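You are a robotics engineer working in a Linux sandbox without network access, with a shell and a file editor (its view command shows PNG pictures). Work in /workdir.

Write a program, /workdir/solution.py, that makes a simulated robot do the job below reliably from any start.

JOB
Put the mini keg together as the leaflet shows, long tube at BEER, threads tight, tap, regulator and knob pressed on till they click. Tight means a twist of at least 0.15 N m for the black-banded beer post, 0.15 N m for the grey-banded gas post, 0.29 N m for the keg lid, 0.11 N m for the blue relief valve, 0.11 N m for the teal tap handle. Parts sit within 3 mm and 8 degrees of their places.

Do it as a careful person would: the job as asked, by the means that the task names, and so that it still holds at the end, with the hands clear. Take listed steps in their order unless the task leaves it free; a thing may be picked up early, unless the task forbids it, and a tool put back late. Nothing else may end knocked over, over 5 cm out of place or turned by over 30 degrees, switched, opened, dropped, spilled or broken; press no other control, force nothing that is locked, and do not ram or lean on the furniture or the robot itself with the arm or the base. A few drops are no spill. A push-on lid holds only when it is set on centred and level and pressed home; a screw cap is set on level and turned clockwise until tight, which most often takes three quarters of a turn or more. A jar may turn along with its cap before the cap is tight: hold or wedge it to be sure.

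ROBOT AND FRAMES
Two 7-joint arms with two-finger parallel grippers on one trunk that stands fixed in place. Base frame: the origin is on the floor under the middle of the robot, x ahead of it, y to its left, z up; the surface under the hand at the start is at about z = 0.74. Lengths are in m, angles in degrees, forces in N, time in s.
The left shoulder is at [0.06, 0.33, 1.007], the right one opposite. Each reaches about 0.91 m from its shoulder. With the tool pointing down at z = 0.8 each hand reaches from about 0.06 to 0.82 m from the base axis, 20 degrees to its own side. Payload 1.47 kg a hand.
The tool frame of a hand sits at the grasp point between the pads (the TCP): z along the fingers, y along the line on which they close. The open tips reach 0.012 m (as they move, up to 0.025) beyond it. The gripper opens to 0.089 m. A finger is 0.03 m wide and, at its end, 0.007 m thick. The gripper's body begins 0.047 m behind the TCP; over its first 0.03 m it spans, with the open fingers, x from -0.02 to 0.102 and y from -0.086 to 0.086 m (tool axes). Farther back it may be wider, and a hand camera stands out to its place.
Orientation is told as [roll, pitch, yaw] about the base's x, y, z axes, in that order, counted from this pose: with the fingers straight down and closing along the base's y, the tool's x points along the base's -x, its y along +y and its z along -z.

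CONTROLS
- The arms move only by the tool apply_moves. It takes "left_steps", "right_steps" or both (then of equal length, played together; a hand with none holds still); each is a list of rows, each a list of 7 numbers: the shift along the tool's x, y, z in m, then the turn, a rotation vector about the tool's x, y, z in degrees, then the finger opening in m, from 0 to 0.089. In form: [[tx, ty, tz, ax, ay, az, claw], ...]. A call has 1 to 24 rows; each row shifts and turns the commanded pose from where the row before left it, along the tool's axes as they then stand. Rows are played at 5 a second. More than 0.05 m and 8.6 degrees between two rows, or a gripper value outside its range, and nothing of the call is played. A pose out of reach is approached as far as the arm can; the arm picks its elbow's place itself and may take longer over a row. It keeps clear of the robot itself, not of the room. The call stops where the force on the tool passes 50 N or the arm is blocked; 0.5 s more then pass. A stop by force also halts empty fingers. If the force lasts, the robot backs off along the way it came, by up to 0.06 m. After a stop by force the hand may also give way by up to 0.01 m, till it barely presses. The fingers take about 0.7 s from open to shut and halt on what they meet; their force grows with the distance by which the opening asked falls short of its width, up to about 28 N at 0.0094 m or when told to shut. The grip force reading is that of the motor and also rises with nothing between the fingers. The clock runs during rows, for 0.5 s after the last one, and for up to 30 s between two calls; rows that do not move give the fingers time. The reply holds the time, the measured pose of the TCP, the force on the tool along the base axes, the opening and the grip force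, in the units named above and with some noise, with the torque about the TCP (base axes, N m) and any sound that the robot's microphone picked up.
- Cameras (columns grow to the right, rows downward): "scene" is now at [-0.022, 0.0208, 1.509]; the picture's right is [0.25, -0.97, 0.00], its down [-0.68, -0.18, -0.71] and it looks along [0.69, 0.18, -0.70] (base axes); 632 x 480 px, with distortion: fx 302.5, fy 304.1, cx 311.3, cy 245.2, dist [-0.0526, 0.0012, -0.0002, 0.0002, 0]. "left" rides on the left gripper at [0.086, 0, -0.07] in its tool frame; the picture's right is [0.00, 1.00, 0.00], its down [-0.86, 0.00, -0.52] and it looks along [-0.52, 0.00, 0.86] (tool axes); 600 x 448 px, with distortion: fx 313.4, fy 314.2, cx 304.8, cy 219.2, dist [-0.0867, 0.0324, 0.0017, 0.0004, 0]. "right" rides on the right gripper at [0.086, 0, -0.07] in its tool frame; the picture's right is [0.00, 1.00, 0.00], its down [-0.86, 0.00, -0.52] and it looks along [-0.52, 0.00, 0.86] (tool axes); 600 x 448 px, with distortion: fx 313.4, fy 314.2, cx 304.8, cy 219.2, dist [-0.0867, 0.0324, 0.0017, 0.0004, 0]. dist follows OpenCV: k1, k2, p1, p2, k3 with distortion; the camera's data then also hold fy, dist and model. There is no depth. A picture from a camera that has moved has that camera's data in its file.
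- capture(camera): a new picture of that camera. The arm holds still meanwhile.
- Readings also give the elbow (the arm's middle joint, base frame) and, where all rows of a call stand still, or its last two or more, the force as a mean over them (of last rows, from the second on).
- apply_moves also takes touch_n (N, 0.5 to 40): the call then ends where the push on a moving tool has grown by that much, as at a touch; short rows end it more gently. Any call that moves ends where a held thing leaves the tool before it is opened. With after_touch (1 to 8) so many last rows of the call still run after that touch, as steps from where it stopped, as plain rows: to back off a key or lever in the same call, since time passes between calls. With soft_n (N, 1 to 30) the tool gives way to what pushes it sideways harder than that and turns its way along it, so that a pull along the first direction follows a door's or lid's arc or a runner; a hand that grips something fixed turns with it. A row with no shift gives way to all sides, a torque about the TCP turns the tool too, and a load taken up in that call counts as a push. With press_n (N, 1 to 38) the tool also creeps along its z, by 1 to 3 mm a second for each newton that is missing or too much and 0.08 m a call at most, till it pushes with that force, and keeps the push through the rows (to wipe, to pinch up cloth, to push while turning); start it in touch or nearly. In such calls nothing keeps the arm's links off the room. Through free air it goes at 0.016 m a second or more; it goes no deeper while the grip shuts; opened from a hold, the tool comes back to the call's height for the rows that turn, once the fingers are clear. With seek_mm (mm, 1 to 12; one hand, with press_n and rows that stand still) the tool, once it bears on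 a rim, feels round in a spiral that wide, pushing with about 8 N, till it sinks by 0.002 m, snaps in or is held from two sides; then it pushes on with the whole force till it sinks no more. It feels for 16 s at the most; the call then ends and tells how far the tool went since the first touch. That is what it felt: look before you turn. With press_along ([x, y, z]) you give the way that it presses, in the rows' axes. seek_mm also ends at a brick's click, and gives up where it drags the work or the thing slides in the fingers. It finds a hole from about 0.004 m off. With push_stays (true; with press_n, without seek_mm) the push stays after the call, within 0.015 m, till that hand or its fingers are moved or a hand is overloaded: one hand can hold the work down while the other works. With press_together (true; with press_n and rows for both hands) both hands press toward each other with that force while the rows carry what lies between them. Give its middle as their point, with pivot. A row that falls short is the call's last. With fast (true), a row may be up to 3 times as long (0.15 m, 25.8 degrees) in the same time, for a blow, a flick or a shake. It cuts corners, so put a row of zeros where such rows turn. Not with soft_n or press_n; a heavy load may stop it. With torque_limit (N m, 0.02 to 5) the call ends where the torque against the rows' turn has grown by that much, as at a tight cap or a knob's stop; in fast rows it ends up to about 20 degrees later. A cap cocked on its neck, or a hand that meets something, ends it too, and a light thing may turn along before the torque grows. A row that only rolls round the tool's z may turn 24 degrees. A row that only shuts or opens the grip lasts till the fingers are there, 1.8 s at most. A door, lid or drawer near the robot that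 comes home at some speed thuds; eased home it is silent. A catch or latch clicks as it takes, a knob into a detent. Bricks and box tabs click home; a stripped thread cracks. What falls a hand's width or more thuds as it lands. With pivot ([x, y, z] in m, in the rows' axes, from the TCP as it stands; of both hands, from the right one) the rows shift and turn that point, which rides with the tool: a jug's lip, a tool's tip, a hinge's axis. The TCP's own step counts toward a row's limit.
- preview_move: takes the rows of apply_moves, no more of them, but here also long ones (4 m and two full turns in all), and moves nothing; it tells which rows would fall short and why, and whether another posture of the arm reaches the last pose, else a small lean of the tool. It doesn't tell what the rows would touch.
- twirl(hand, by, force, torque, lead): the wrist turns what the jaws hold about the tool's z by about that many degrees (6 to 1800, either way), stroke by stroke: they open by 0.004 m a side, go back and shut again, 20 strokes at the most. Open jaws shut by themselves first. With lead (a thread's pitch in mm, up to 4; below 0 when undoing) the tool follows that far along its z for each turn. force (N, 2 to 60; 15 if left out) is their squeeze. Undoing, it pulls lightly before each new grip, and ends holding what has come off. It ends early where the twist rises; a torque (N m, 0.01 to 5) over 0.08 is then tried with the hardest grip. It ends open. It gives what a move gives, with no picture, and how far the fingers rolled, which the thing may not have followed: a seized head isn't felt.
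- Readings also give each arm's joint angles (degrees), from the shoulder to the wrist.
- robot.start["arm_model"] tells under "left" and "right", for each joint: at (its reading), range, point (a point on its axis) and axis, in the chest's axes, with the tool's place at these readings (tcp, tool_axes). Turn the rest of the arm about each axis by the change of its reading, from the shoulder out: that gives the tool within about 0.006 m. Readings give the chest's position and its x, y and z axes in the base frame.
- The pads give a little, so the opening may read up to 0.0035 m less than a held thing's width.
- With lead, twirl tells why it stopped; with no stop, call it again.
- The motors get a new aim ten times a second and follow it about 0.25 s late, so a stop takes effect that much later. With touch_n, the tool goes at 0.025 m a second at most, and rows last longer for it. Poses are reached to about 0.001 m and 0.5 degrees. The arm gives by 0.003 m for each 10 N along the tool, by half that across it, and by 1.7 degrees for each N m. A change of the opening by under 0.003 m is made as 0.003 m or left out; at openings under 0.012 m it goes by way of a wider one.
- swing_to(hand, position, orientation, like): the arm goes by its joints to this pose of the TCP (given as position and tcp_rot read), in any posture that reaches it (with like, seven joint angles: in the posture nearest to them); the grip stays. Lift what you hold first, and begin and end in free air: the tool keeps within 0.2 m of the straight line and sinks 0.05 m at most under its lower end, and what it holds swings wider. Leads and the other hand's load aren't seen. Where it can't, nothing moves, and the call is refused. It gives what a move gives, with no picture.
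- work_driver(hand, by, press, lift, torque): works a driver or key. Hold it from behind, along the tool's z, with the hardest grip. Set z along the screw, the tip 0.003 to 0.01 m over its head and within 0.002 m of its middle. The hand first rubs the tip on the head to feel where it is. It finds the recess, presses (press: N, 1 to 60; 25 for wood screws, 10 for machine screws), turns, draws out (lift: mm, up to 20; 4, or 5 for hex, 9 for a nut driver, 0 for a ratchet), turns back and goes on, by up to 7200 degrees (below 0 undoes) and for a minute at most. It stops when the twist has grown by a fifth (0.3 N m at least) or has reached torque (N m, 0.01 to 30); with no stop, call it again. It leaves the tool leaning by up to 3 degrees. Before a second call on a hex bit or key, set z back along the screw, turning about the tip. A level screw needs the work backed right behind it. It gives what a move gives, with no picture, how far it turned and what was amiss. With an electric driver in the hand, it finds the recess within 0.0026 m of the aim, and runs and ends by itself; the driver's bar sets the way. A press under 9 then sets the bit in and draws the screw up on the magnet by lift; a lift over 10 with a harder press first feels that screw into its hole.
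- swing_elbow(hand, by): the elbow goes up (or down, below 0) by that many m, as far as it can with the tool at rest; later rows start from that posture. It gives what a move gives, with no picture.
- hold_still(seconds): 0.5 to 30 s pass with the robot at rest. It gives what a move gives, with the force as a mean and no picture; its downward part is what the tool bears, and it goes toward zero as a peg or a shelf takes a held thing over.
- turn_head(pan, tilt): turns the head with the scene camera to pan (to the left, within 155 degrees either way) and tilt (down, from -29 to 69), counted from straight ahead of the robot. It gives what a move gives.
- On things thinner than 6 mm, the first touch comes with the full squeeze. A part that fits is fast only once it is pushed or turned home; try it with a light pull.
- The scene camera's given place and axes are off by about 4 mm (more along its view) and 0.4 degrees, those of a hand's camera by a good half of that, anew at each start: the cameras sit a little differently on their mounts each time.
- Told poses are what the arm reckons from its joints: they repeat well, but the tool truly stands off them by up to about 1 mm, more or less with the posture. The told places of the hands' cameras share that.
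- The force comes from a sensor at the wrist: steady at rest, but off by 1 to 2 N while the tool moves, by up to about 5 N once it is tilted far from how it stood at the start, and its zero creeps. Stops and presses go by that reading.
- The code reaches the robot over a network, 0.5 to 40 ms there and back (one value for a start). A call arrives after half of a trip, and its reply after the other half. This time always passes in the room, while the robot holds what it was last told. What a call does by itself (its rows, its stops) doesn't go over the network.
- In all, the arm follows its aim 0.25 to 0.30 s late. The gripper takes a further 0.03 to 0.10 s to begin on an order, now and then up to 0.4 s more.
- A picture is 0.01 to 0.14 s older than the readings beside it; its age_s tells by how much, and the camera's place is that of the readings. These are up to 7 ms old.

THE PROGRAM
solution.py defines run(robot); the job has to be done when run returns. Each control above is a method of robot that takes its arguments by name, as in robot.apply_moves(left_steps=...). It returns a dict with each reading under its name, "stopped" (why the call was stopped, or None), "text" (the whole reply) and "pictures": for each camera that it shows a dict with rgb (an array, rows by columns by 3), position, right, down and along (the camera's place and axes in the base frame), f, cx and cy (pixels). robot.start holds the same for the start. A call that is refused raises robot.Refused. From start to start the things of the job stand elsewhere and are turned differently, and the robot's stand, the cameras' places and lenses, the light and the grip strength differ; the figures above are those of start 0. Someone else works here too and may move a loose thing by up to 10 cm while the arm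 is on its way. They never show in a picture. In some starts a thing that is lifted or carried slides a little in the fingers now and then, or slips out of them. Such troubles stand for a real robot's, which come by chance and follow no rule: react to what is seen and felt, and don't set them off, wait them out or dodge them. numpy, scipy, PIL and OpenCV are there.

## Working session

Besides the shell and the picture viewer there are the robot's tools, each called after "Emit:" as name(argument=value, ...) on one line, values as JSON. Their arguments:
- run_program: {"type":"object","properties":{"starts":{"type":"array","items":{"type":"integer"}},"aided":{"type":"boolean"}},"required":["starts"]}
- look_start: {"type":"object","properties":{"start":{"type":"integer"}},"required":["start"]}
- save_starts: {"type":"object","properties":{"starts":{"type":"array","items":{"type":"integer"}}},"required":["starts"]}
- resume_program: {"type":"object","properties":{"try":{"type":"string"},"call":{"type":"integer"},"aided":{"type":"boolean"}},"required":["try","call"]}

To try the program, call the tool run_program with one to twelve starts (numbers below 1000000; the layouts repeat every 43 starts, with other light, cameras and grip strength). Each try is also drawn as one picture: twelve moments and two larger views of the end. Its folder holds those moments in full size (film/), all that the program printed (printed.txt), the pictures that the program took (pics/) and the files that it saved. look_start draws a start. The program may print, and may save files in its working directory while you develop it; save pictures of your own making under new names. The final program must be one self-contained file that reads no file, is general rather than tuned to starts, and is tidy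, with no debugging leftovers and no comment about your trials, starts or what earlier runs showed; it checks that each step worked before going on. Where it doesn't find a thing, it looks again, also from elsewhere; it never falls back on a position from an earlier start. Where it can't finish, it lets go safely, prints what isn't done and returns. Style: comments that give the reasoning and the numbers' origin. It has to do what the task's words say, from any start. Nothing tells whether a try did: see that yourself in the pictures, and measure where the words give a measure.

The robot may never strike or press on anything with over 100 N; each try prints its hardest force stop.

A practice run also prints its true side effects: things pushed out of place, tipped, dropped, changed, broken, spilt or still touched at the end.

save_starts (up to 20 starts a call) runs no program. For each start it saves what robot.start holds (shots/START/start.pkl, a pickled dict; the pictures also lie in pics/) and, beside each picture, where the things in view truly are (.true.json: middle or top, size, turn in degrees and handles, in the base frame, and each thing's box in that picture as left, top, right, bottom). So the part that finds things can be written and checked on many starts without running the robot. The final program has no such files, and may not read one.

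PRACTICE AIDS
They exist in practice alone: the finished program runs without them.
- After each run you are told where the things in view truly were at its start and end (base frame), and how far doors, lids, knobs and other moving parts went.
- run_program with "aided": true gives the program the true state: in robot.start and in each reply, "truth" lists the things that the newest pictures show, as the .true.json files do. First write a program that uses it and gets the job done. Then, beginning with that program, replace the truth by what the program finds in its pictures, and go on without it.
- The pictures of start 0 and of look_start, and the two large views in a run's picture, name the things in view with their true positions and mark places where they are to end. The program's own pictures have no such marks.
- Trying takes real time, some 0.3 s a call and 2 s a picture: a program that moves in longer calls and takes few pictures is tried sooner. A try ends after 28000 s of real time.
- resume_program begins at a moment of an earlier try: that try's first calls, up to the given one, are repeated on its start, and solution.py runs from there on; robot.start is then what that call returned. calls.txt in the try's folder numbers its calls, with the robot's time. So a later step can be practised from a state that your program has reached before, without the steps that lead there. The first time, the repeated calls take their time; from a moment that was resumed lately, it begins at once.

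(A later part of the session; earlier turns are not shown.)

```bash
cd /workdir; sed -n 305,356p src/g_job.py; cat src/f_plan.py
```

```text
                break
        self.keg.place = self.keg.place + at_height(arm.position - start, 0)
        arm.line(np.append(at_height(arm.position, start[2]), arm.pose[3:]), 0.002, settle=1)
        self.release(arm, hold)
        self.view_keg(arm)
        return None

    def approach(self, arm, hold, pose, piece):
        """Looks at the part from just over it and lowers the open fingers round it.
        Tells False instead if it stands elsewhere than planned for."""
        self.travel(arm, shifted(pose, hold.rise * UP), hold.opening)
        view = arm.look()
        found = self.confirm(view, piece)
        if not found:
            raise arm.missed(pose, "it is no longer where it was")
        if piece.kind == "gas post" and piece in self.room.loose:
            piece.pallor += pallor([view], self.keg, found)
            self.room.name_posts()
            if piece.kind != "gas post":
                return False
        turned = wrap(found.heading - piece.heading) * (piece.lying or piece.nose is not None)
        moved = apart(found.middle, piece.middle)
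        before, piece.foot, piece.axis, piece.nose = piece.attitude, found.foot, found.axis, found.nose
        if moved > 0.005 or abs(turned) > 10 or not np.allclose(found.attitude, before, atol=10):
            return False
        pose = hold.poses(piece.foot, np.array([arm.pose[3] + turned]), hold.tilt - pose[4])[0]
        # The fingers may come to rest on a rim or a neighbour and still reach a lying part's middle.
        self.descend(arm, hold, pose, 0.005 if piece.lying else 0.002)
        return True

    def confirm(self, view, piece):
        """The part as a close picture shows it, or None. From afar it can look much the same another way round."""
        steep = unit(view.position - piece.middle)[2] > 0.6
        if not steep:  # from the side a part may be seen against the light, all glare and shade
            view.paints = view.paints.clip(40)
        score, found = refit([view], self.keg, piece, 0.008, 12)
        free = piece in self.room.loose and not (piece.upright and piece.kind in IN_STAND)
        attitudes = [STANDING, *FALLEN[piece.kind], *[HEADLONG] * (piece.kind in STUBBY or piece.shape is POST)]
        if not steep and not piece.lying:  # and it looks much the same either way up
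            attitudes = [attitude for attitude in attitudes if attitude[0] % 180]
        spots = piece.place[:3] + square_grid(0.004, 0.004)
        rivals = [pair for attitude in attitudes * free
                  for pair in sightings([view], self.keg, piece.kind, spots, attitude)]
        # The paint tells little where a spout hides the body, or where the lid's top mirrors the wood.
        if not found.lying and (view.hide_nose(found) or piece.kind == "lid"):
            found.foot, fit = locate(view, found.shape, piece.foot, 0.008, piece.axis)
            score = max(score, fit / 2)
        # A lying part has a heading to fit as well, so its score comes out higher.
        best, rival = max(rivals, key=lambda pair: pair[0] * (0.87 if pair[1].lying else 1), default=(0, None))
        if best > max(1.15 * score, 0.2):
            score, found = best, rival
        if free and steep and piece.kind in STUBBY and not found.lying:


# ---------------------------------------------------------------------------------------------- planning

# How far from where it stood the keg may be slid. At 5 cm it would be out of place, and tightening can add 7 mm.
LEEWAYS = (0.026, 0.038)
Move = namedtuple("Move", "cost arm hold piece pick goal place")


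class Room:
    """What stands on the table, and the choice of grips and poses among it."""

    def __init__(self, arms):
        self.arms = arms
        self.keg, self.leaflet = Keg(), Leaflet()
        self.loose = []  # the parts that are not on the keg yet
        self.doubts = set()  # sightings of parts that could then not be fetched
        self.fixtures = []
        self.stand = []
        self.keg_home = None

    def fence(self):
        """Keeps the hands away from what belongs to the bench: the flat valve rest to the
        right of the keg, and the neighbouring kits and their cards, half a metre to each side."""
        self.keg_home = self.keg.site(MIDDLE, TABLE)
        x, y = self.keg_home[:2]
        self.fixtures = [[x - 0.03, y - 0.27, x - 0.03, y - 0.27, 0.025, TABLE + 0.01]]
        for side, card in ((-1, 0.53), (1, 0.61)):
            self.fixtures += [[x - 0.3, y + side * 0.68, x + 0.4, y + side * 0.68, 0.1, 0.95],
                              [x + 0.27, y + side * card, x + 0.27, y + side * 0.9, 0.1, 1.0]]

    def table(self):
        """Spots all over the free table and the stand, 4 mm apart. The table's front edge is 0.24 before the keg."""
        spots = self.keg_home + mesh(np.arange(-0.232, 0.3, 0.004), around(0.52, 0.004), [0])
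        spots = spots[(clearance(spots[:, None] + 0.02 * UP, [*self.keg.columns(), *self.fixtures]) > 0.003)
                      & (self.leaflet.clearance(spots[:, None]) > 0)]
        return np.vstack([spots, spots[clearance(spots[:, None], self.stand) < 0] + (STAND - TABLE) * UP])

    def likely(self, piece):
        """A weight for a sighting: less for a fallen part, and less toward the neighbouring kits and the leaflet."""
        x, y, _ = piece.middle - self.keg_home
        # Any straight edge looks somewhat like the long tube, and from afar an upright valve much like a leaning one.
        fallen = {"long tube": 0.6, "valve": 0.8}.get(piece.kind, 0.9)
        inside = x < 0.255 and -0.445 < y < 0.495 - piece.shape.radius
        return (1 if abs(piece.lean) < 5 else fallen) * (1 if inside else 0.4)

    def doubted(self, piece):
        """How often such a part was sought in vain before, at about that place and that way round."""
        return sum(other is not piece and other.kind == piece.kind and other.axis @ piece.axis > 0.7
                   and apart(other.middle, piece.middle) < 0.01 + piece.shape.height / 2 for other in self.doubts)

    def posts(self):
        return [piece for piece in self.loose if piece.shape is POST]

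    def name_posts(self):
        """The two differ only in their bands: the paler one is the gas post."""
        posts = sorted(self.posts(), key=lambda post: post.pallor)
        lone_pale = len(posts) == 1 and posts[0].pallor >= 0
        for post, kind in zip(posts, ["gas post"] if lone_pale else ["beer post", "gas post"]):
            post.kind = kind

    def note_stand(self):
        """The stand shows by what is in it: the long tube at one end, a poppet at the other."""
        feet = np.array([piece.foot for piece in self.loose if TABLE + 0.005 < piece.foot[2] and piece.upright])
        if len(feet) > 1 and not self.stand:
            spans = apart(feet[:, None], feet)
            a, b = feet[list(np.unravel_index(spans.argmax(), spans.shape))]
            if 0.08 < spans.max() < 0.16:
                reach = unit(at_height(b - a, 0)) * (0.152 - spans.max())
                self.stand = [[*(a - reach)[:2], *(b + reach)[:2], 0.034, STAND]]

    def clearance(self, points, without=None, keg=True):
        """For each set of points, the least distance to anything on the table but that part."""
        parts = [column for piece in self.loose if piece is not without for column in piece.columns()]
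        columns = parts + (list(self.keg.columns()) if keg else []) + self.fixtures + self.stand
        return np.minimum(clearance(points, columns), self.leaflet.clearance(points))

    def costs(self, arm, poses, hold, rise, without=None):
        """How awkward each pose is for working on the held part there; infinite where it can't be done."""
        stretch = np.maximum(arm.stretch(poses), arm.stretch(shifted(poses, rise * UP)))
        missed = (abs(wrap(poses[:, None] - arm.misses)) < [0.03, 0.03, 0.12, 25, 8]).all(2).sum(1)
        able = np.flatnonzero(arm.supple(poses) & (stretch <= REACH) & (arm.crossing(poses) < 0.09)
                              & (TILTS[0] < poses[:, 4]) & (poses[:, 4] < TILTS[1]))
        costs = np.full(len(poses), np.inf)
        if len(able):
            sight = CAMERA + (hold.piece.middle - CAMERA) * np.linspace(0, 0.6, 6)[:, None]
            backed = [hand_points(round(hold.opening, 3)) - [0, 0, hold.retreat]] if hold.retreat else []
            points = arm.points(poses[able], hold.opening, [sight, *backed])
            room = np.where(points[..., 2].min(1) > TABLE, self.clearance(points, without), 0)
            bend, turn = arm.wrist(poses[able])
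            costs[able] = (np.where(room > 0.5 * MM, 3 * (1 - room.clip(0, 0.02) / 0.02) ** 2, np.inf)
                           + (turn / 170) ** 4 + (30 - bend).clip(0) / 10 + 15 * (stretch[able] - 0.6).clip(0)
                           + 15 * (0.33 - stretch[able]).clip(0) + 15 * arm.crossing(poses[able]).clip(0)
                           + 6 * missed[able])
        return costs

    def best_pose(self, arm, hold, goal, rise, without=None, prefer=None):
        """The cost of the hand's best pose for the held part being where the goal is, and that pose."""
        poses = hold.choices(goal)
        costs = self.costs(arm, poses, hold, rise, without)
        if prefer == "room to turn":  # a screw's first stroke follows at once, clockwise
            free = np.isfinite(costs) & (wrap(poses[:, 3] - arm.azimuth(poses)) > 15 - WRIST)
            run = np.cumprod([np.roll(free, shift) for shift in range(24)], axis=0).sum(0)
            costs = costs + 2 * (1 - run / 24) ** 2
        elif prefer is not None:
            costs = costs + abs(wrap(poses[:, 3] - prefer)) / 300
        return costs.min(), poses[costs.argmin()]

    def handling(self, piece, grip, shift=None):
        """The cost, arm, hold and pose to work on something with a nearly upright hand. One that is
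        to be shifted is taken with the fingers closing along the shift: so they keep it from tipping."""
        options = []
        for arm in self.arms:
            for hold in (Hold(piece.kind, tilt, grip) for tilt in (0, 5, 10, 20)):
                if shift is None:
                    poses = hold.choices(piece)
                else:
                    poses = hold.poses(piece.foot, bearing(shift) + np.array([-90, 90]))
                costs = self.costs(arm, poses, hold, hold.rise)
                if shift is not None:
                    costs[arm.stretch(shifted(poses, shift + hold.rise * UP)) > REACH] = np.inf
                options.append((costs.min() + hold.tilt / 4 + 0.5 * arm.parked, arm, hold, poses[costs.argmin()]))
        return min(options, key=lambda option: option[0])

    def holds(self, piece):
        """The ways to take the part, the plainest first, each with its cost."""
        kind, nosed = piece.kind, piece.nose is not None
        if piece.lying:  # standing it up takes a quarter turn of the hand, so it starts from far to one side
            lean, roll = piece.attitude
            tilts = [] if kind not in LYING else [15, -15] if lean > 110 else [0, -30, 60, -35, 65, 30, -25, 55]
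            for tilt, way in mesh(tilts, [1, -1]):
                width, lowest = GRIPS[kind] if abs(np.sin(np.radians(roll))) > 0.7 else LYING[kind]
                # From the side of its foot, the pads' low corner has to reach on to a slender part's wide end.
                lowest += 19 * (way * tilt > 0 and kind in TOPPLERS)
                turn = way * 90 + roll if nosed else None
                yield 1 + abs(tilt) / 60, Hold(kind, tilt, (width, lowest), turn, way * lean)
        elif not piece.upright:
            for tilt in (60, -30):
                yield 2, Hold(kind, tilt, (GRIPS[kind][0], 2), lean=180)
        else:
            # Tilted back, the camera does not see which way up a stubby part stands.
            for tilt in (0, 5, -5, 10, -10, 15, 20, 25, 30, 35, 40, 45, 50, 55, *[-20, -30] * (kind not in STUBBY)):
                for turn in (0, 180) if nosed else (None,) if kind != "gasket" or abs(tilt) <= 10 else ():
                    # A tilted pad misses the gasket's low wall.
                    yield abs(tilt) / (2 if kind == "gasket" else 15), Hold(kind, tilt, None, turn)
            # With the spout or gauge in the way of the fingers, the pin on top can be taken from any side.
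            for tilt in (0, 10, -10, 20, 30, 40, 50) if nosed else ():
                for turn in np.arange(0, 360, 15.0):
                    yield 3 + abs(tilt) / 15, Hold(kind, tilt, PINS[kind], turn)

    def goal(self, step, hold):
        """The part as it rests on its place; one that falls into it, as far down as the fingers can go with it."""
        return self.keg.part(step, step.rest if step.fixing else max(step.rest, step.entry + 1.5 * MM - hold.lowest))

    def clutches(self, piece):
        """The rough ways to take a fallen part or the gasket."""
        shares = (0.5, 0.12, 0.88) if piece.kind == "long tube" else (0.5,)
        skews = [75, 90, 105, 255, 270, 285] if piece.shape.ring and piece.lying else np.arange(0, 360, 15.0)
        tilts = [0, -15, 15, 30, 45, 60] if piece.shape.ring or not piece.upright else []
        for tilt, skew, share in mesh(tilts, skews, shares):
            clutch = Clutch(piece, tilt, skew, share)
            if clutch.opening < 0.085:  # askew, the part is more likely to spring from the pads
                yield 6 + abs(tilt) / 30 + abs(np.sin(np.radians(2 * skew))), clutch

    def grips(self, piece, holds=None):
        """The holds and arms that get at the part where it is, cheapest first, each with the least a move costs."""
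        grips = [(cost + self.best_pose(arm, hold, piece, hold.rise, piece)[0] + 0.3 * arm.parked, arm, hold)
                 for cost, hold in holds or self.holds(piece) for arm in self.arms]
        return sorted((grip for grip in grips if np.isfinite(grip[0])), key=lambda grip: grip[0])

    def access(self, piece):
        """The least cost of getting at a part."""
        grips = self.grips(piece) or self.grips(piece, self.clutches(piece))
        return grips[0][0] if grips else np.inf

    def move(self, piece, grips, target):
        """The best of these grips to take the part to a target, its step or a stop on the table, or None."""
        best = None
        for cost, arm, hold in grips:
            if best and cost >= best.cost:
                continue
            goal, rise, prefer = target, 0.04, None
            if isinstance(target, Step):
                goal, prefer = self.goal(target, hold), "room to turn" if target.fixing == "screw" else None
                rise = max(target.entry + 0.015 - goal.foot[2], hold.clear)
                cost += 6 * (piece.kind == "handle" and hold.tilt < -15)  # so held, it tips along the line of sight
            elif abs(goal.lean - piece.lean) > 20:  # the fingers may reach lower than it does; then it falls that bit
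                fall = 0.018 if piece.kind in TOPPLERS and piece.lean > 90 else 0.009 if goal.lying else 0.004
                goal = goal.moved(np.eye(3), fall * UP)
            placing, place = self.best_pose(arm, hold, goal, rise, piece, prefer)
            if cost + placing < (best.cost if best else np.inf):
                best = Move(cost + placing, arm, hold, piece, None, goal if isinstance(target, Step) else target, place)
        if best:
            _, pick = self.best_pose(best.arm, best.hold, piece, best.hold.rise, piece, best.place[3])
            best = best._replace(pick=pick)
        return best

    def free_spots(self, piece):
        """Places on the table's near half, roomiest first, where a part can be put down."""
        spots = self.keg_home + mesh(np.arange(-0.17, 0.03, 0.02), around(0.3, 0.02), [0])
        room = self.clearance(spots[:, None] + 0.015 * UP, piece) - 0.1 * abs(spots[:, 1])
        room[apart(spots, piece.foot) < 0.05 * piece.upright] = -1
        found = []
        while len(found) < 5 and room.max() > piece.shape.radius:
            found.append(spots[room.argmax()])
            room[apart(spots, found[-1]) < 0.08] = -1
        return found

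    def stops(self, piece, attitude):
        """The part as it could be put down on its way, in that attitude."""
        for spot in self.free_spots(piece):
            headings = np.arange(0, 360, 45.0) if piece.kind in NOSES or attitude[0] % 180 else [0]
            for stop in (Piece.at(piece.kind, np.append(spot, heading), attitude) for heading in headings):
                if self.clearance(stop.points()[None], piece)[0] > 0.004:
                    yield stop

    def plan(self, piece, step):
        """The next move for a part, or None. One that could not be taken as it was seen may lean
        on something; so the rough way is tried in turn."""
        if self.doubted(piece) % 2 and piece.lean < 170 or piece.shape.ring and piece.foot[2] > STAND:
            return self.rough_plan(piece, step) or self.neat_plan(piece, step)
        return self.neat_plan(piece, step) or self.rough_plan(piece, step)

    def neat_plan(self, piece, step):
        """The move onto the keg, or else to a stop from where that is easier."""
        grips = self.grips(piece)
        best = self.move(piece, grips, step) if piece.upright or piece.kind in TOPPLERS else None
        if best and best.cost < 9:
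            return best
        attitudes = [STANDING] if piece.upright else [piece.laid] if piece.kind in TOPPLERS else [STANDING, piece.laid]
        for attitude in attitudes:
            best = self.detour(piece, grips, attitude, step, best)
            if best:
                break
        return best

    def rough_plan(self, piece, step):
        return self.detour(piece, self.grips(piece, self.clutches(piece))[:12], piece.attitude, step)

    def detour(self, piece, grips, attitude, step, best=None):
        """The move to the stop from which the part goes on most easily, unless the best one so far is better."""
        firsts = filter(None, (self.move(piece, grips, stop) for stop in self.stops(piece, attitude)))
        for first in sorted(firsts, key=lambda move: move.cost)[:None if attitude[0] else 12]:
            stop = first.goal
            onward = step if stop.upright or piece.kind in TOPPLERS else Piece.at(stop.kind, stop.place, STANDING)
            second = self.move(stop, self.grips(stop), onward)
            total = first.cost + 3 + (second.cost if second else 20)
            if total < (best.cost if best else np.inf) and (second or not piece.upright):
                best = first._replace(cost=total)
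                if second and second.cost < 5:
                    break
        return best

    def room_for(self, piece):
        """The slide of the keg, within its leeway and over free table, after which a hand gets at the
        part best; with the arm, hold and pose that take the keg by its neck or lid. None if none helps."""
        start, best, least = self.keg.place, None, self.access(piece) + 3
        neck = Piece("lid", self.keg.site(MIDDLE, DECK))
        width = 2 * self.keg.tops[MIDDLE][0].radius if self.keg.tops[MIDDLE][0] is NECK else 2 * neck.shape.radius
        outline = self.keg.site(MIDDLE, TABLE + 0.005) + 0.102 * level(np.arange(0, 360, 5.0))
        gap = min(self.clearance(outline[None], keg=False)[0], 0.004)
        for leeway, way in mesh(LEEWAYS, np.arange(0, 360, 30.0)):
            shift = at_height(self.keg_home + leeway * level(way) - start, 0)
            swept = outline + shift * np.linspace(0.2, 1, 5)[:, None, None]
            if np.linalg.norm(shift) > 0.008 and self.clearance(swept, keg=False).min() >= gap:
                cost, *handling = self.handling(neck, (width / MM, 8), shift)
                self.keg.place = start + shift
                cost = cost / 4 + 150 * leeway + self.access(piece)
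                self.keg.place = start
                if cost < least:
                    best, least = (shift, *handling), cost
        return best

    def clearing(self, piece):
        """The move that takes a neighbour out of a part's way, or None."""
        loose = self.loose
        for other in sorted(loose, key=lambda other: apart(other.middle, piece.middle))[1:4]:
            self.loose = [one for one in loose if one is not other]
            helps, self.loose = np.isfinite(self.access(piece)), loose
            if helps and other.place[2] < TABLE + 0.005:
                grips, stops = self.grips(other), self.stops(other, other.attitude)
                moves = list(filter(None, (self.move(other, grips, stop) for stop in stops)))
                if moves:
                    return min(moves, key=lambda move: move.cost)
        return None

    def swing(self, arm, hold, foot, through=None):
        """The widest range of headings, highest first, over which the hand can turn the part on its axis."""
        headings = arm.azimuth(foot) + around(160, 10)
        free = np.isfinite(self.costs(arm, hold.poses(foot, headings), hold, hold.clear))
        edges = np.flatnonzero(np.diff([0, *free, 0])).reshape(-1, 2)
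        ranges = [(headings[end - 1], headings[first]) for first, end in edges]
        if through is not None:
            ranges = [(high, low) for high, low in ranges if low - 10 <= through <= high + 10] or [(through, through)]
        return max(ranges, key=lambda pair: pair[0] - pair[1], default=(0, 0))

    def turner(self, kind, foot, arm=None, hold=None):
        """The arm and hold that turn a part on the keg in the fewest strokes; the present ones if nearly as good."""
        def cost(pair):
            high, low = self.swing(*pair, foot)
            changes = (pair[0] is not arm) + (pair[1] is not hold)
            return 360 / max(high - low - 40, 1) + abs(pair[1].tilt) / 4 + 0.6 * changes
        fresh = [(other, Hold(kind, tilt)) for other in self.arms for tilt in (0, 5, 10, 15, 20)]
        return min(fresh + ([(arm, hold)] if hold else []), key=cost)
```

```bash
cd /workdir; cat src/a_head.py src/b2_steps.py src/e_arm.py
```

```text
"""Assembles the mini keg in the leaflet's order with two arms and their hand cameras.

Every part is a turned solid. It is found by matching its outline and paint in pictures, taken with a
grip that is planned round the other things, looked at again over its place, set down by touch, and
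then screwed tight or pressed home. Lengths are in m, angles in degrees. The sizes of the keg and its
parts were measured on the kit; those of the robot come from its description.
"""
from collections import namedtuple
from contextlib import suppress
from functools import cached_property, lru_cache

import cv2
import numpy as np
from scipy.optimize import least_squares, linear_sum_assignment
from scipy.spatial.transform import Rotation

MM = 0.001
UP = np.array([0.0, 0.0, 1.0])
TABLE = 0.74


class Mishap(Exception):
    """A step did not go as planned; it is tried again after a new look."""


def wrap(angle):
    return (angle + 180.0) % 360.0 - 180.0


def unit(v):
    return v / np.maximum(np.linalg.norm(v, axis=-1, keepdims=True), 1e-12)


def level(azimuth):
    """Horizontal unit vector(s) at an azimuth."""
    a = np.radians(azimuth)
    return np.stack([np.cos(a), np.sin(a), 0 * a], -1)


def level_frames(azimuths):
    """For each azimuth, the rows ahead, left and up."""
    return np.stack([level(azimuths), level(azimuths + 90), level(azimuths) * 0 + UP], 1)


def bearing(v):
    return np.degrees(np.arctan2(v[..., 1], v[..., 0]))


def at_height(point, z):
    return np.array([point[0], point[1], z])


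def apart(a, b):
    """Horizontal distance."""
    return np.linalg.norm(a[..., :2] - b[..., :2], axis=-1)


def mesh(*lines):
    return np.stack(np.meshgrid(*lines, indexing="ij"), -1).reshape(-1, len(lines))


def around(span, step):
    return np.arange(-round(span / step), round(span / step) + 1) * step


def square_grid(span, step):
    """Horizontal offsets."""
    return mesh(around(span, step), around(span, step), [0.0])


# ---------------------------------------------------------------------------------------------- the job

DECK = 0.9  # the keg's top plate
STAND = 0.768  # top of the block that holds the long tube and the poppets
# Places across the keg, to the left of its neck as seen from the front, where the labels are.
BEER, MIDDLE, GAS = -0.068, 0.0, 0.068

# Heights of a part's foot: where it meets what takes it, where it comes to rest when set on, and where it ends.
# A thread has its pitch and the twist that the job asks for.
Step = namedtuple("Step", "kind site entry rest home fixing pitch twist", defaults=(None, 0, 0))
STEPS = [
    Step("long tube", BEER, 0.912, 0.772, 0.772),
    Step("short tube", GAS, 0.912, 0.878, 0.878),
    Step("poppet", BEER, 0.917, 0.909, 0.909),
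    Step("poppet", GAS, 0.917, 0.909, 0.909),
    Step("gas post", GAS, 0.934, 0.9045, 0.900, "screw", 1.5 * MM, 0.15),
    Step("beer post", BEER, 0.934, 0.9045, 0.900, "screw", 1.5 * MM, 0.15),
    Step("gasket", MIDDLE, 0.916, 0.915, 0.900),
    Step("lid", MIDDLE, 0.916, 0.913, 0.906, "screw", 3 * MM, 0.29),
    Step("valve", MIDDLE, 0.924, 0.922, 0.918, "screw", 1.1 * MM, 0.11),
    Step("tap", BEER, 0.940, 0.928, 0.927, "snap"),
    Step("regulator", GAS, 0.940, 0.928, 0.927, "snap"),
    Step("handle", BEER, 0.991, 0.9855, 0.979, "screw", 3 * MM, 0.11),
    Step("knob", GAS, 0.991, 0.980, 0.979, "snap"),
]

# How each part is taken, in mm: its width between the pads, and how high over its foot the fingers'
# lowest corner stays. That is as low as the place on the keg allows: the posts' fingers pass over the
# keg's rim, and the tubes hang by their flanges. The gasket is taken by its wall, so it stays round.
GRIPS = {"long tube": (14, 137), "short tube": (14, 31), "poppet": (12, 10), "gas post": (25, 10.5),
         "beer post": (25, 10.5), "gasket": (9.5, 2.7), "lid": (58, 2.5), "valve": (21, 7.5), "tap": (27, 18),
         "regulator": (28, 18), "handle": (26, 26), "knob": (28, 3)}
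PINS = {"tap": (8, 53.5), "regulator": (7, 53.5)}
# The same for a part that lies. The fingers have to clear the table as it lies and as it stands; the regulator
# is taken across its gauge.
LYING = {"long tube": (14, 121), "short tube": (14, 15), "poppet": (12.5, -2), "gas post": (25, 1.5),
         "beer post": (25, 1.5), "lid": (58, 1.5), "valve": (21, 0), "tap": (31.6, 1), "regulator": (38.7, 15),
         "handle": (25, 12), "knob": (28, -3)}
# An attitude is how far a part leans from upright, and how far its spout or gauge is then rolled up from its left.
# Those in which a fallen part comes to rest follow from its outline; the long tube can also lean on its stand,
# and the gasket on the keg's neck.
STANDING, HEADLONG = (0, 0), (180, 0)
STRAIGHT = np.cos(np.radians(16))  # a part that leans more counts as lying
FALLEN = {"long tube": [(89, 0), (103, 0), (77, 0)], "short tube": [(85, 0), HEADLONG], "poppet": [(90, 0), HEADLONG],
          "gas post": [(92, 0)], "beer post": [(92, 0)], "gasket": [(21, 0)], "lid": [(90, 0)],
          "valve": [(92, 0), (38, 0), (130, 0)], "tap": [(98, -8), (98, -172), (98, 90)],
          "regulator": [(93.5, -8), (93.5, -172), (73.5, -90)], "handle": [(87, 0)], "knob": [(90, 0), (115, 0)]}
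STUBBY = ("lid", "valve", "knob")  # these look much the same on their heads
TOPPLERS = ("long tube", "short tube", "poppet")  # too slender to be stood up on the table
IN_STAND = {"long tube": 0.748, "poppet": 0.760}  # height of the foot
WALL = 24.2 * MM  # from the gasket's middle to the middle between two flat pads on its wall


def resting(kind, places, attitude):
    """Feet, axes and noses of a part at rest. A place is the point of the surface under its middle,
    and the heading it leans toward."""
    shape, (lean, roll) = SHAPES[kind], np.radians(attitude)
    ahead, left = level(places[..., 3]), level(places[..., 3] + 90)
    feet = places[..., :3] - ahead * np.sin(lean) * shape.height / 2 + UP * shape.foot_height(attitude[0])
    axes = ahead * np.sin(lean) + UP * np.cos(lean)
    return feet, axes, left * np.cos(roll) + np.cross(axes, left) * np.sin(roll) if kind in NOSES else None


class Piece:
    """A part and how it stands: its foot, its axis toward the top, and which way its spout or gauge points."""

    def __init__(self, kind, foot, axis=UP, nose=None):
        self.kind, self.shape = kind, SHAPES[kind]
        self.foot, self.axis, self.nose = foot, axis, nose
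        self.score = 1.0  # how well it was seen
        self.pallor = 0.0  # of a post's band

    @classmethod
    def at(cls, kind, place, attitude):
        return cls(kind, *resting(kind, place, attitude))

    @property
    def faint(self):
        """Whether bare wood or a neighbouring kit could have looked as much like it."""
        return self.score < 0.25

    @property
    def middle(self):
        return self.foot + self.axis * self.shape.height / 2

    @property
    def upright(self):
        return self.axis[2] > STRAIGHT

    @property
    def lying(self):
        return abs(self.axis[2]) <= STRAIGHT

    @property
    def heading(self):
        return bearing(self.axis) if self.nose is None or self.lying else bearing(self.nose) - 90

    @property
    def lean(self):
        return np.degrees(np.arctan2(self.axis @ level(self.heading), self.axis[2]))

    @property
    def attitude(self):
        left = level(self.heading + 90)
        nose = left if self.nose is None else self.nose
        return self.lean, np.degrees(np.arctan2(nose @ np.cross(self.axis, left), nose @ left))

    @property
    def laid(self):
        """The attitude in which it can be laid on the table."""
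        return self.attitude if abs(self.lean - 90) < 20 else FALLEN[self.kind][0]

    @property
    def place(self):
        return np.array([*self.middle[:2], self.foot[2] - self.shape.foot_height(self.lean), self.heading])

    def moved(self, turn, shift):
        nose = None if self.nose is None else turn @ self.nose
        return Piece(self.kind, turn @ self.foot + shift, turn @ self.axis, nose)

    def solids(self):
        """The turned solids that it is made of, each as shape, foot and axis."""
        yield self.shape, self.foot, self.axis
        if self.nose is not None:
            shape, out, height = NOSES[self.kind]
            yield shape, self.foot + self.axis * height + self.nose * out, self.nose

    def points(self):
        return np.vstack([shape.skin(foot, axis) for shape, foot, axis in self.solids()])

    def columns(self):
        """What it takes up, as columns from the table: the ends of a line, a radius round it, a top."""
        for shape, foot, axis in self.solids():
            top = foot + axis * shape.height
            yield [*foot[:2], *top[:2], shape.radius, max(foot[2], top[2]) + shape.radius * np.hypot(*axis[:2])]


# ---------------------------------------------------------------------------------------------- the arms

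class Arm:
    """One arm with its camera."""

    def __init__(self, robot, side):
        self.robot, self.side, self.sign = robot, side, 1 if side == "left" else -1
        self.shoulder = np.array([0.06, 0.33 * self.sign, 1.007])
        self.home = np.array([0.34, 0.58 * self.sign, 1.1, 30.0 * self.sign, 0])  # out of the way
        self.reply = robot.start
        self.aim = self.position, self.axes  # the commanded pose, which the rows build on
        self.claw = min(self.gap, 0.089)
        self.mount, self.cast = np.zeros(6), np.zeros(2)  # how its camera sits and tints
        self.held = None  # the part in the fingers, in the tool frame
        self.parked = False
        self.clicked = False
        self.misses = np.zeros((0, 5))  # poses at which something went wrong

    def reading(self, name):
        return np.array(self.reply[f"{self.side}_{name}"], float)

    @property
    def gap(self):
        return float(self.reading("finger_gap"))

    @property
    def position(self):
        return self.reading("position")

    @property
    def axes(self):
        return Rotation.from_euler("xyz", self.reading("tcp_rot"), degrees=True).as_matrix() * [-1, 1, -1]

    @property
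    def pose(self):
        """The commanded pose. Its heading is not wrapped: it counts the turns of the last joint."""
        position, axes = self.aim
        rough = self.azimuth(position) + self.sign * self.reading("joint angles")[6]
        heading = rough + wrap(bearing(axes[:, 1]) + 90 - rough)
        return np.array([*position, heading, np.degrees(np.arctan2(axes[2, 0], -axes[2, 2]))])

    @property
    def load(self):
        """The held part in the base frame."""
        return self.held.moved(self.axes, self.position)

    def grips(self, width):
        """Whether the fingers stand at that width, or on anything. The pads give, and a hexagon is
        4 mm wider over its corners."""
        return self.gap > 0.003 if width is None else abs(self.gap - width) < min(0.005, 0.3 * width)

    def missed(self, pose, why):
        """Notes a pose, so that others are preferred from now on, and gives the mishap."""
        self.misses = np.vstack([self.misses, pose])
        return Mishap(why)

    def azimuth(self, points):
        return bearing(points[..., :3] - self.shoulder)

    def stretch(self, poses):
        """How far shoulder and wrist are apart. The wrist lies 0.247 behind the TCP and 0.076 beside its axis."""
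        fingers = axes_of(poses)[..., 2]
        span = poses[..., :3] - 0.247 * fingers - self.shoulder
        along = (span * fingers).sum(-1)
        return np.hypot(np.linalg.norm(span - along[..., None] * fingers, axis=-1) - 0.076, along)

    def wrist(self, poses):
        """The bend of the wrist and the turn of the last joint with the elbow up. Upper arm and forearm are
        0.298 and 0.351 long, and the forearm's axis dips by 12.7 degrees more than its line."""
        axes = axes_of(poses)
        fingers, forearm = axes[..., 2], poses[..., :3] - self.shoulder
        for _ in range(4):
            outward = unit(forearm - fingers * (forearm * fingers).sum(-1, keepdims=True))
            span = poses[..., :3] - 0.247 * fingers - 0.076 * outward - self.shoulder
            length = np.linalg.norm(span, axis=-1)
            corner = np.arccos(np.clip((length ** 2 + 0.351 ** 2 - 0.298 ** 2) / (2 * 0.351 * length), -1, 1))
            rise = np.degrees(np.arcsin(span[..., 2] / length) - corner)
            forearm = tool_axes(bearing(span), 90 - 12.7 + rise)[..., 2]
        bend = np.degrees(np.arccos(np.clip((forearm * fingers).sum(-1), -1, 1)))
        return bend, np.degrees(np.arctan2((forearm * axes[..., 1]).sum(-1), (forearm * axes[..., 0]).sum(-1)))

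    def supple(self, poses):
        """Whether the wrist gets to each pose with some room: the last joint has 175 degrees either way, and
        a wrist that comes out straight may bend on to the wrong side."""
        bend, turn = self.wrist(poses)
        return (bend > 14) & (abs(turn) < WRIST)

    def crossing(self, poses):
        """How far the wrist is over on the other side, or too close before the trunk; there the elbow folds over."""
        wrist = poses[..., :3] - 0.247 * axes_of(poses)[..., 2]
        across = -self.sign * wrist[..., 1]
        return np.maximum(across - 0.1, np.minimum(0.32 - wrist[..., 0], across + 0.25))

    def within_reach(self, poses):
        """Draws poses that lie too far out toward the shoulder."""
        poses = poses.copy()
        for _ in range(8):
            excess = np.maximum(self.stretch(poses) - REACH, 0)
            poses[..., :3] -= level(self.azimuth(poses)) * excess[..., None]
        return poses

    def points(self, poses, gap, extra=()):
        """The hand, further points of the tool frame, and the underside of the forearm at each pose."""
        axes = axes_of(poses)
        hand = poses[:, None, :3] + np.vstack([hand_points(round(gap, 3)), *extra]) @ axes.transpose(0, 2, 1)
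        fingers = axes[:, :, 2]
        back = self.shoulder - poses[:, :3] + 0.247 * fingers
        wrist = self.shoulder - back + 0.076 * unit(back - fingers * (back * fingers).sum(1, keepdims=True))
        # The forearm is 45 mm in radius; the elbow lies at least 60 mm over the middle of the line to the shoulder.
        spine = wrist[:, None] + (self.shoulder + 0.12 * UP - wrist)[:, None] * np.linspace(0, 0.5, 8)[:, None]
        across = unit(np.cross(back, UP))[:, None]
        underside = [spine + 0.045 * (across * np.sin(a) - UP * np.cos(a)) for a in (-1.4, -0.7, 0, 0.7, 1.4)]
        # The wrist's motor stands out to the left of the forearm; as the elbow wanders, it may come under the hand too.
        motor, low = mesh([-0.035, 0, 0.035], around(0.09, 0.03), [-0.04]), poses[:, :3] - axes @ [0.076, 0, 0.247]
        return np.hstack([hand, *underside, wrist[:, None] + motor[motor[:, 1] > 0] @ level_frames(bearing(-back)),
                          low[:, None] + motor @ level_frames(poses[:, 3])])

    def call(self, control, aim=None, free=False, **arguments):
        """The aim is reckoned from the rows, since under load the arm stands off it; a stop puts it where the
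        tool is. In free air the arm rests within 0.5 mm of it, and it is drawn a third of the way to the reading."""
        try:
            self.reply = getattr(self.robot, control)(**arguments)
        except self.robot.Refused as refusal:
            raise Mishap(f"{control} was refused: {refusal}")
        self.aim, stopped = (self.position, self.axes), self.reply["stopped"]
        self.clicked |= any(sound in self.reply["text"].partition("heard:")[2] for sound in ("snap", "click"))
        if aim and not stopped:
            shift, turn = self.position - aim[0], Rotation.from_matrix(aim[1].T @ self.axes).as_rotvec()
            if not free:
                self.aim = aim
            elif np.linalg.norm(shift) < 0.002 and np.linalg.norm(turn) < 0.025:
                self.aim = aim[0] + shift / 3, aim[1] @ Rotation.from_rotvec(turn / 3).as_matrix()
        if self.held and "left the tool" in (stopped or ""):
            kind, self.held = self.held.kind, None
            raise Mishap(f"the {kind} slipped out")
        return stopped

    def play(self, poses, claws=None, **options):
        """Goes through the poses; returns why it was stopped, or None."""
        return self.send([(pose[:3], axes_of(pose)) for pose in poses], claws, **options)

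    def send(self, frames, claws=None, **options):
        self.parked = False
        claws = np.broadcast_to(self.claw if claws is None else claws, len(frames)).clip(0, 0.089)
        for first in range(0, len(frames), 24):
            rows, (position, axes) = [], self.aim
            for (there, turned), self.claw in zip(frames[first:first + 24], claws[first:]):
                turn = Rotation.from_matrix(axes.T @ turned).as_rotvec(degrees=True)
                rows.append(np.round([*axes.T @ (there - position), *turn, self.claw], 6).tolist())
                position, axes = there, turned
            stopped = self.call("apply_moves", (position, axes), **{f"{self.side}_steps": rows}, **options)
            if stopped:
                return stopped
        return None

    def stay(self, rows=2, claw=None, **options):
        """Rows that stand still: to work the fingers, to press, or to read a mean force."""
        return self.send([self.aim] * rows, claw, **options)

    def line(self, goal, stride=0.03, turn=7.0, settle=0, **options):
        """Moves straight to the pose."""
        return self.play(between(self.pose, goal, stride, turn) + [goal] * settle, **options)

    def lower(self, depth, force, stride=0.002):
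        """Goes straight down until it touches something with that force; tells whether it did."""
        return self.line(shifted(self.pose, -depth * UP), stride, touch_n=force) is not None

    def press(self, force, **options):
        """Presses straight down and lets up again."""
        self.stay(1 if options else 8, press_n=force, press_along=(self.axes.T @ -UP).tolist(), **options)
        # The arm gives by 0.3 mm a newton along the tool and by half that across it, so the aim lies farther on.
        load = self.axes.T @ self.reading("contact_force")
        self.aim = self.position - self.axes @ (load * [0.15, 0.15, 0.3]) * MM, self.axes
        self.send([(self.position, self.axes)] * 2)
        if self.reading("contact_force")[2] > 6:
            self.line(shifted(self.pose, self.reading("contact_force")[2] * 0.3 * MM * UP), settle=1)

    def pull(self):
        """Tells by a light pull whether the part in the fingers is fast; if it is not, it ends lifted by 10 mm."""
        down, height = self.pose, self.position[2]
        stopped = self.line(shifted(down, 0.01 * UP), 1.25 * MM, touch_n=5)
        fast = stopped is not None and self.position[2] < height + 0.004
        if fast:
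            self.line(np.append(at_height(down, min(height, self.position[2])), down[3:]))
        return fast

    def twist(self, point):
        """The torque on the hand about the upright through that point, against a clockwise turn."""
        return (self.reading("wrist_torque") + np.cross(self.position - point, self.reading("contact_force")))[2]

    def sort_joints(self):
        """The elbow wanders as the arm works, which uses up the wrist's range, and a wrist that has
        come out straight may have bent on to the wrong side. Both are put right only high up, since
        the forearm swings about meanwhile."""
        joints = self.reading("joint angles")
        if joints[5] < 0 or abs(joints[2]) > 85:
            self.line(self.within_reach(shifted(self.pose, (1.17 - self.position[2]) * UP)), free=True)
            rotation = Rotation.from_matrix(axes_of(self.home) * [-1, 1, -1]).as_euler("xyz", degrees=True)
            with suppress(Mishap):
                self.call("swing_to", hand=self.side, position=[*self.home[:2], 1.17], orientation=rotation.tolist(),
                          like=[-42, -10, 0, 90, 0, 100, 0])
        elif abs(joints[2]) > 40 and self.position[2] > 0.96:
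            self.call("swing_elbow", hand=self.side, by=0.3)

    def look(self):
        """A picture from the hand, with the fingers left out of all matching."""
        self.reply = {**self.reply, **self.robot.capture(camera=self.side)}
        view = View(self.reply["pictures"][self.side], self.mount, (self.position, self.axes), self.cast)
        for box in finger_boxes(self.gap):
            view.hide(self.position + corners(box + np.array([[-MM], [MM]])) @ self.axes.T)
        return view

    def viewpoint(self, target, heading, tilt, height):
        """A pose with the camera at that height over the target, which then shows above the finger tips."""
        axes = tool_axes(heading, tilt)
        sight = axes @ unit(np.array([-0.34, 0, 1]))
        return self.within_reach(np.array([*target + sight * height / sight[2] - axes @ CAMERA, heading, tilt], float))


def between(start, goal, stride, turn):
    """Poses in even steps from just after the start to the goal."""
    change = goal - start
    count = int(np.ceil(max(np.linalg.norm(change[:3]) / stride, np.hypot(*change[3:]) / turn, 1)))
    return [start + change * share for share in np.arange(1, count + 1) / count]


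def through(corners, stride, turn):
    """Poses along the corners, with a pause at each, so that it is not cut."""
    path = []
    for here, there in zip(corners, corners[1:]):
        if abs(there - here).max() > 0.002:
            path += between(here, there, stride, turn) + [there]
    return np.array(path + corners[-1:])
```

```bash
cd /workdir; grep -E "== plan|SET|CHECK|TRUE|confirm|sight:|CAUGHT|TIGHT|FINISH|stock|!!" runs/047_start141/log.txt | grep -n -A40 "handle" | tail -60 | cut -c1-220; cat runs/047_start141/printed.txt | cut -c1-200 | tail -20
```

```text
25-      CHECK poppet [1. 0. 0.] 0
26-== plan gas post left cost 2.6 tilt -20 width 25 pick [  0.4087   0.0643   0.779  202.5    -20.    ] place [  0.5506   0.0702   0.9435  75.     -20.    ]
27-      confirm err [ 0.4 -0.1  0. ] nose None moved 1.0
28-      sight: in hand moved [-0.7  0.   0.3] lean 0.0 0.0 keg moved [ 0.2 -0.6] site [ 0.3 -0.2] true-believed [-0.1 -0.3 -0.2] tilt 0
29-      SET True aim err [0.4 0.5] foot z 0.9054
30-      CAUGHT True
31-      confirm err [-0.1  0.6  0.2] nose None moved 1.0
32-      TIGHT True gas post 0.250 turned 1068
33-      TRUE [ 0.  -1.4  0. ] tilt 0 yaw -9.0
34-      CHECK gas post [0. 0. 0.] 0
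35-== plan beer post right cost 0.9 tilt 0 width 25 pick [ 0.3701  0.0096  0.7754 52.5     0.    ] place [ 0.55   -0.0666  0.9399 90.      0.    ]
36-      confirm err [-0.5 -1.1  0. ] nose None moved 2.0
37-      sight: in hand moved [0. 0. 0.] lean 0.0 0.0 keg moved [ 0.3 -0.7] site [ 0.6 -0.8] true-believed [ 1.6 -0.6  0.1] tilt 0
38-      SET True aim err [0.4 1. ] foot z 0.9043
39-      CAUGHT True
40-      TIGHT True beer post 0.210 turned 1082
41-      TRUE [-0.  -0.7  0. ] tilt 0 yaw 53.0
--
83:== plan handle right cost 0.0 tilt 0 width 26 pick [ 0.4627 -0.2564  0.7909 60.      0.    ] place [ 0.5501 -0.067   1.0364 60.      0.    ]
84-      confirm err [-1.3 -2.1  0. ] nose None moved 2.0
85-      sight: in hand moved [ 1.1  0.  -0. ] lean -1.0 0.0 keg moved [0.  0.1] site [ 0.2 -0.3] true-believed [ 1.2 -0.1 -0.2] tilt 0
86-      SET True aim err [ 0.5 -0.2] foot z 0.9823
87-      CAUGHT False
88-      sight: in hand moved [-6.   0.   0.1] lean -1.0 0.0 keg moved [ 0.6 -0.1] site [ 0.  -0.3] true-believed [ 7.2 -0.3  6. ] tilt 3
89-      SET True aim err [4.5 0.6] foot z 0.9770
90-      CAUGHT False
91-      sight: in hand moved [-8.8  0.   0.1] lean 7.1 0.0 keg moved [ 0.  -0.6] site [ 0.  -0.5] true-believed [ 9.1 -1.2  3.6] tilt 15
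92-      sight: in hand moved [-1.   0.  -0.1] lean -1.0 0.0 keg moved [-0.1 -0.5] site [-0.1 -0.4] true-believed [10.2 -1.3  6.1] tilt 8
93-      SET True aim err [ 2.2 -2.2] foot z 0.9756
94-      CAUGHT False
95-      sight: in hand moved [-6.5  0.  -0.6] lean 6.4 0.0 keg moved [0.4 0.6] site [ 0.  -0.5] true-believed [10.8  0.4  5.8] tilt 17
96-      sight: in hand moved [-0.5  0.  -0.1] lean 0.1 0.0 keg moved [-0.1 -0.1] site [ 0.  -0.4] true-believed [10.2  0.3  7.7] tilt 11
97-      SET True aim err [ 3.  -0.1] foot z 0.9733
98-      CAUGHT False
99-      sight: in hand moved [-0.9  0.  -0.2] lean 0.1 0.0 keg moved [ 0.1 -0.6] site [ 0.1 -0.1] true-believed [ 8.4 -0.   7.6] tilt 20
100-      SET True aim err [-9.4  2.8] foot z 0.9637
101-      CAUGHT False
102-      sight: in hand moved [-3.   0.  -0.6] lean -0.0 0.0 keg moved [-0.2 -0.3] site [ 0.1 -0.3] true-believed [ 8.5  1.3 12.9] tilt 34
103-      SET True aim err [ 9.1 -8.2] foot z 0.9596
104-      CAUGHT False
105:!! handle: it would not go on
106:      CHECK handle None 0
107:!! LYING handle [0.464, -0.272, 0.752] 86 found
108:stock [('handle', [0.453, -0.247, 0.751], 87), ('knob', [0.51, -0.189, 0.74], 0)] keg [ 0.551  -0.0005 -0.7808] leaflet [ 0.7774  0.0106 -0.5   ]
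109:== plan handle right cost 8.4 tilt 62 width 25 pick [  0.4658  -0.2808   0.7711 -69.3124 -25.    ] place [  0.3935  -0.1325   0.7809 135.      62.    ]
110-      confirm lying [ 0.9 -0.4  0.1] heading -67 lean 87 -146.0 86
111:== plan handle right cost 0.2 tilt 0 width 26 pick [ 0.3805 -0.1186  0.7909 75.      0.    ] place [ 0.5501 -0.0685  1.0364 60.      0.    ]
112-      confirm err [-0.2 -2.   0. ] nose None moved 1.0
113-      sight: in hand moved [ 0.9  0.  -0. ] lean -1.0 0.0 keg moved [-0.1  0.1] site [ 0.  -0.5] true-believed [1.8 0.  0.1] tilt 0
114-      SET True aim err [ 1.3 -0.5] foot z 0.9829
115-      CAUGHT True
116:      TIGHT True handle 0.167 turned 1847
117-      TRUE [ 0.6 -0.2  0. ] tilt 0 yaw 112.0
118:      CHECK handle [0.5 0.  2. ] 0
119-== plan knob right cost 2.0 tilt 0 width 28 pick [ 0.51   -0.1891  0.7678 22.5     0.    ] place [ 0.5535  0.0661  1.0078 22.5     0.    ]
120-      confirm err [-0.6 -0.8  0. ] nose None moved 2.0
121-      sight: in hand moved [-0.7  0.  -0. ] lean -0.5 0.0 keg moved [-0.3 -1.4] site [0.1 0.4] true-believed [ 1.5 -0.6  1.1] tilt 0
122-      SET True aim err [0.4 0.2] foot z 0.9791
123-      TRUE [ 0.4 -0.3  0. ] tilt 0 yaw 167.0
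124-      CHECK knob [0.5 0.  0. ] 0
t756 handle: it would not go on
t796 LYING handle [0.464, -0.272, 0.752] 86 found
real 1483 cpu 71 mem 233
```

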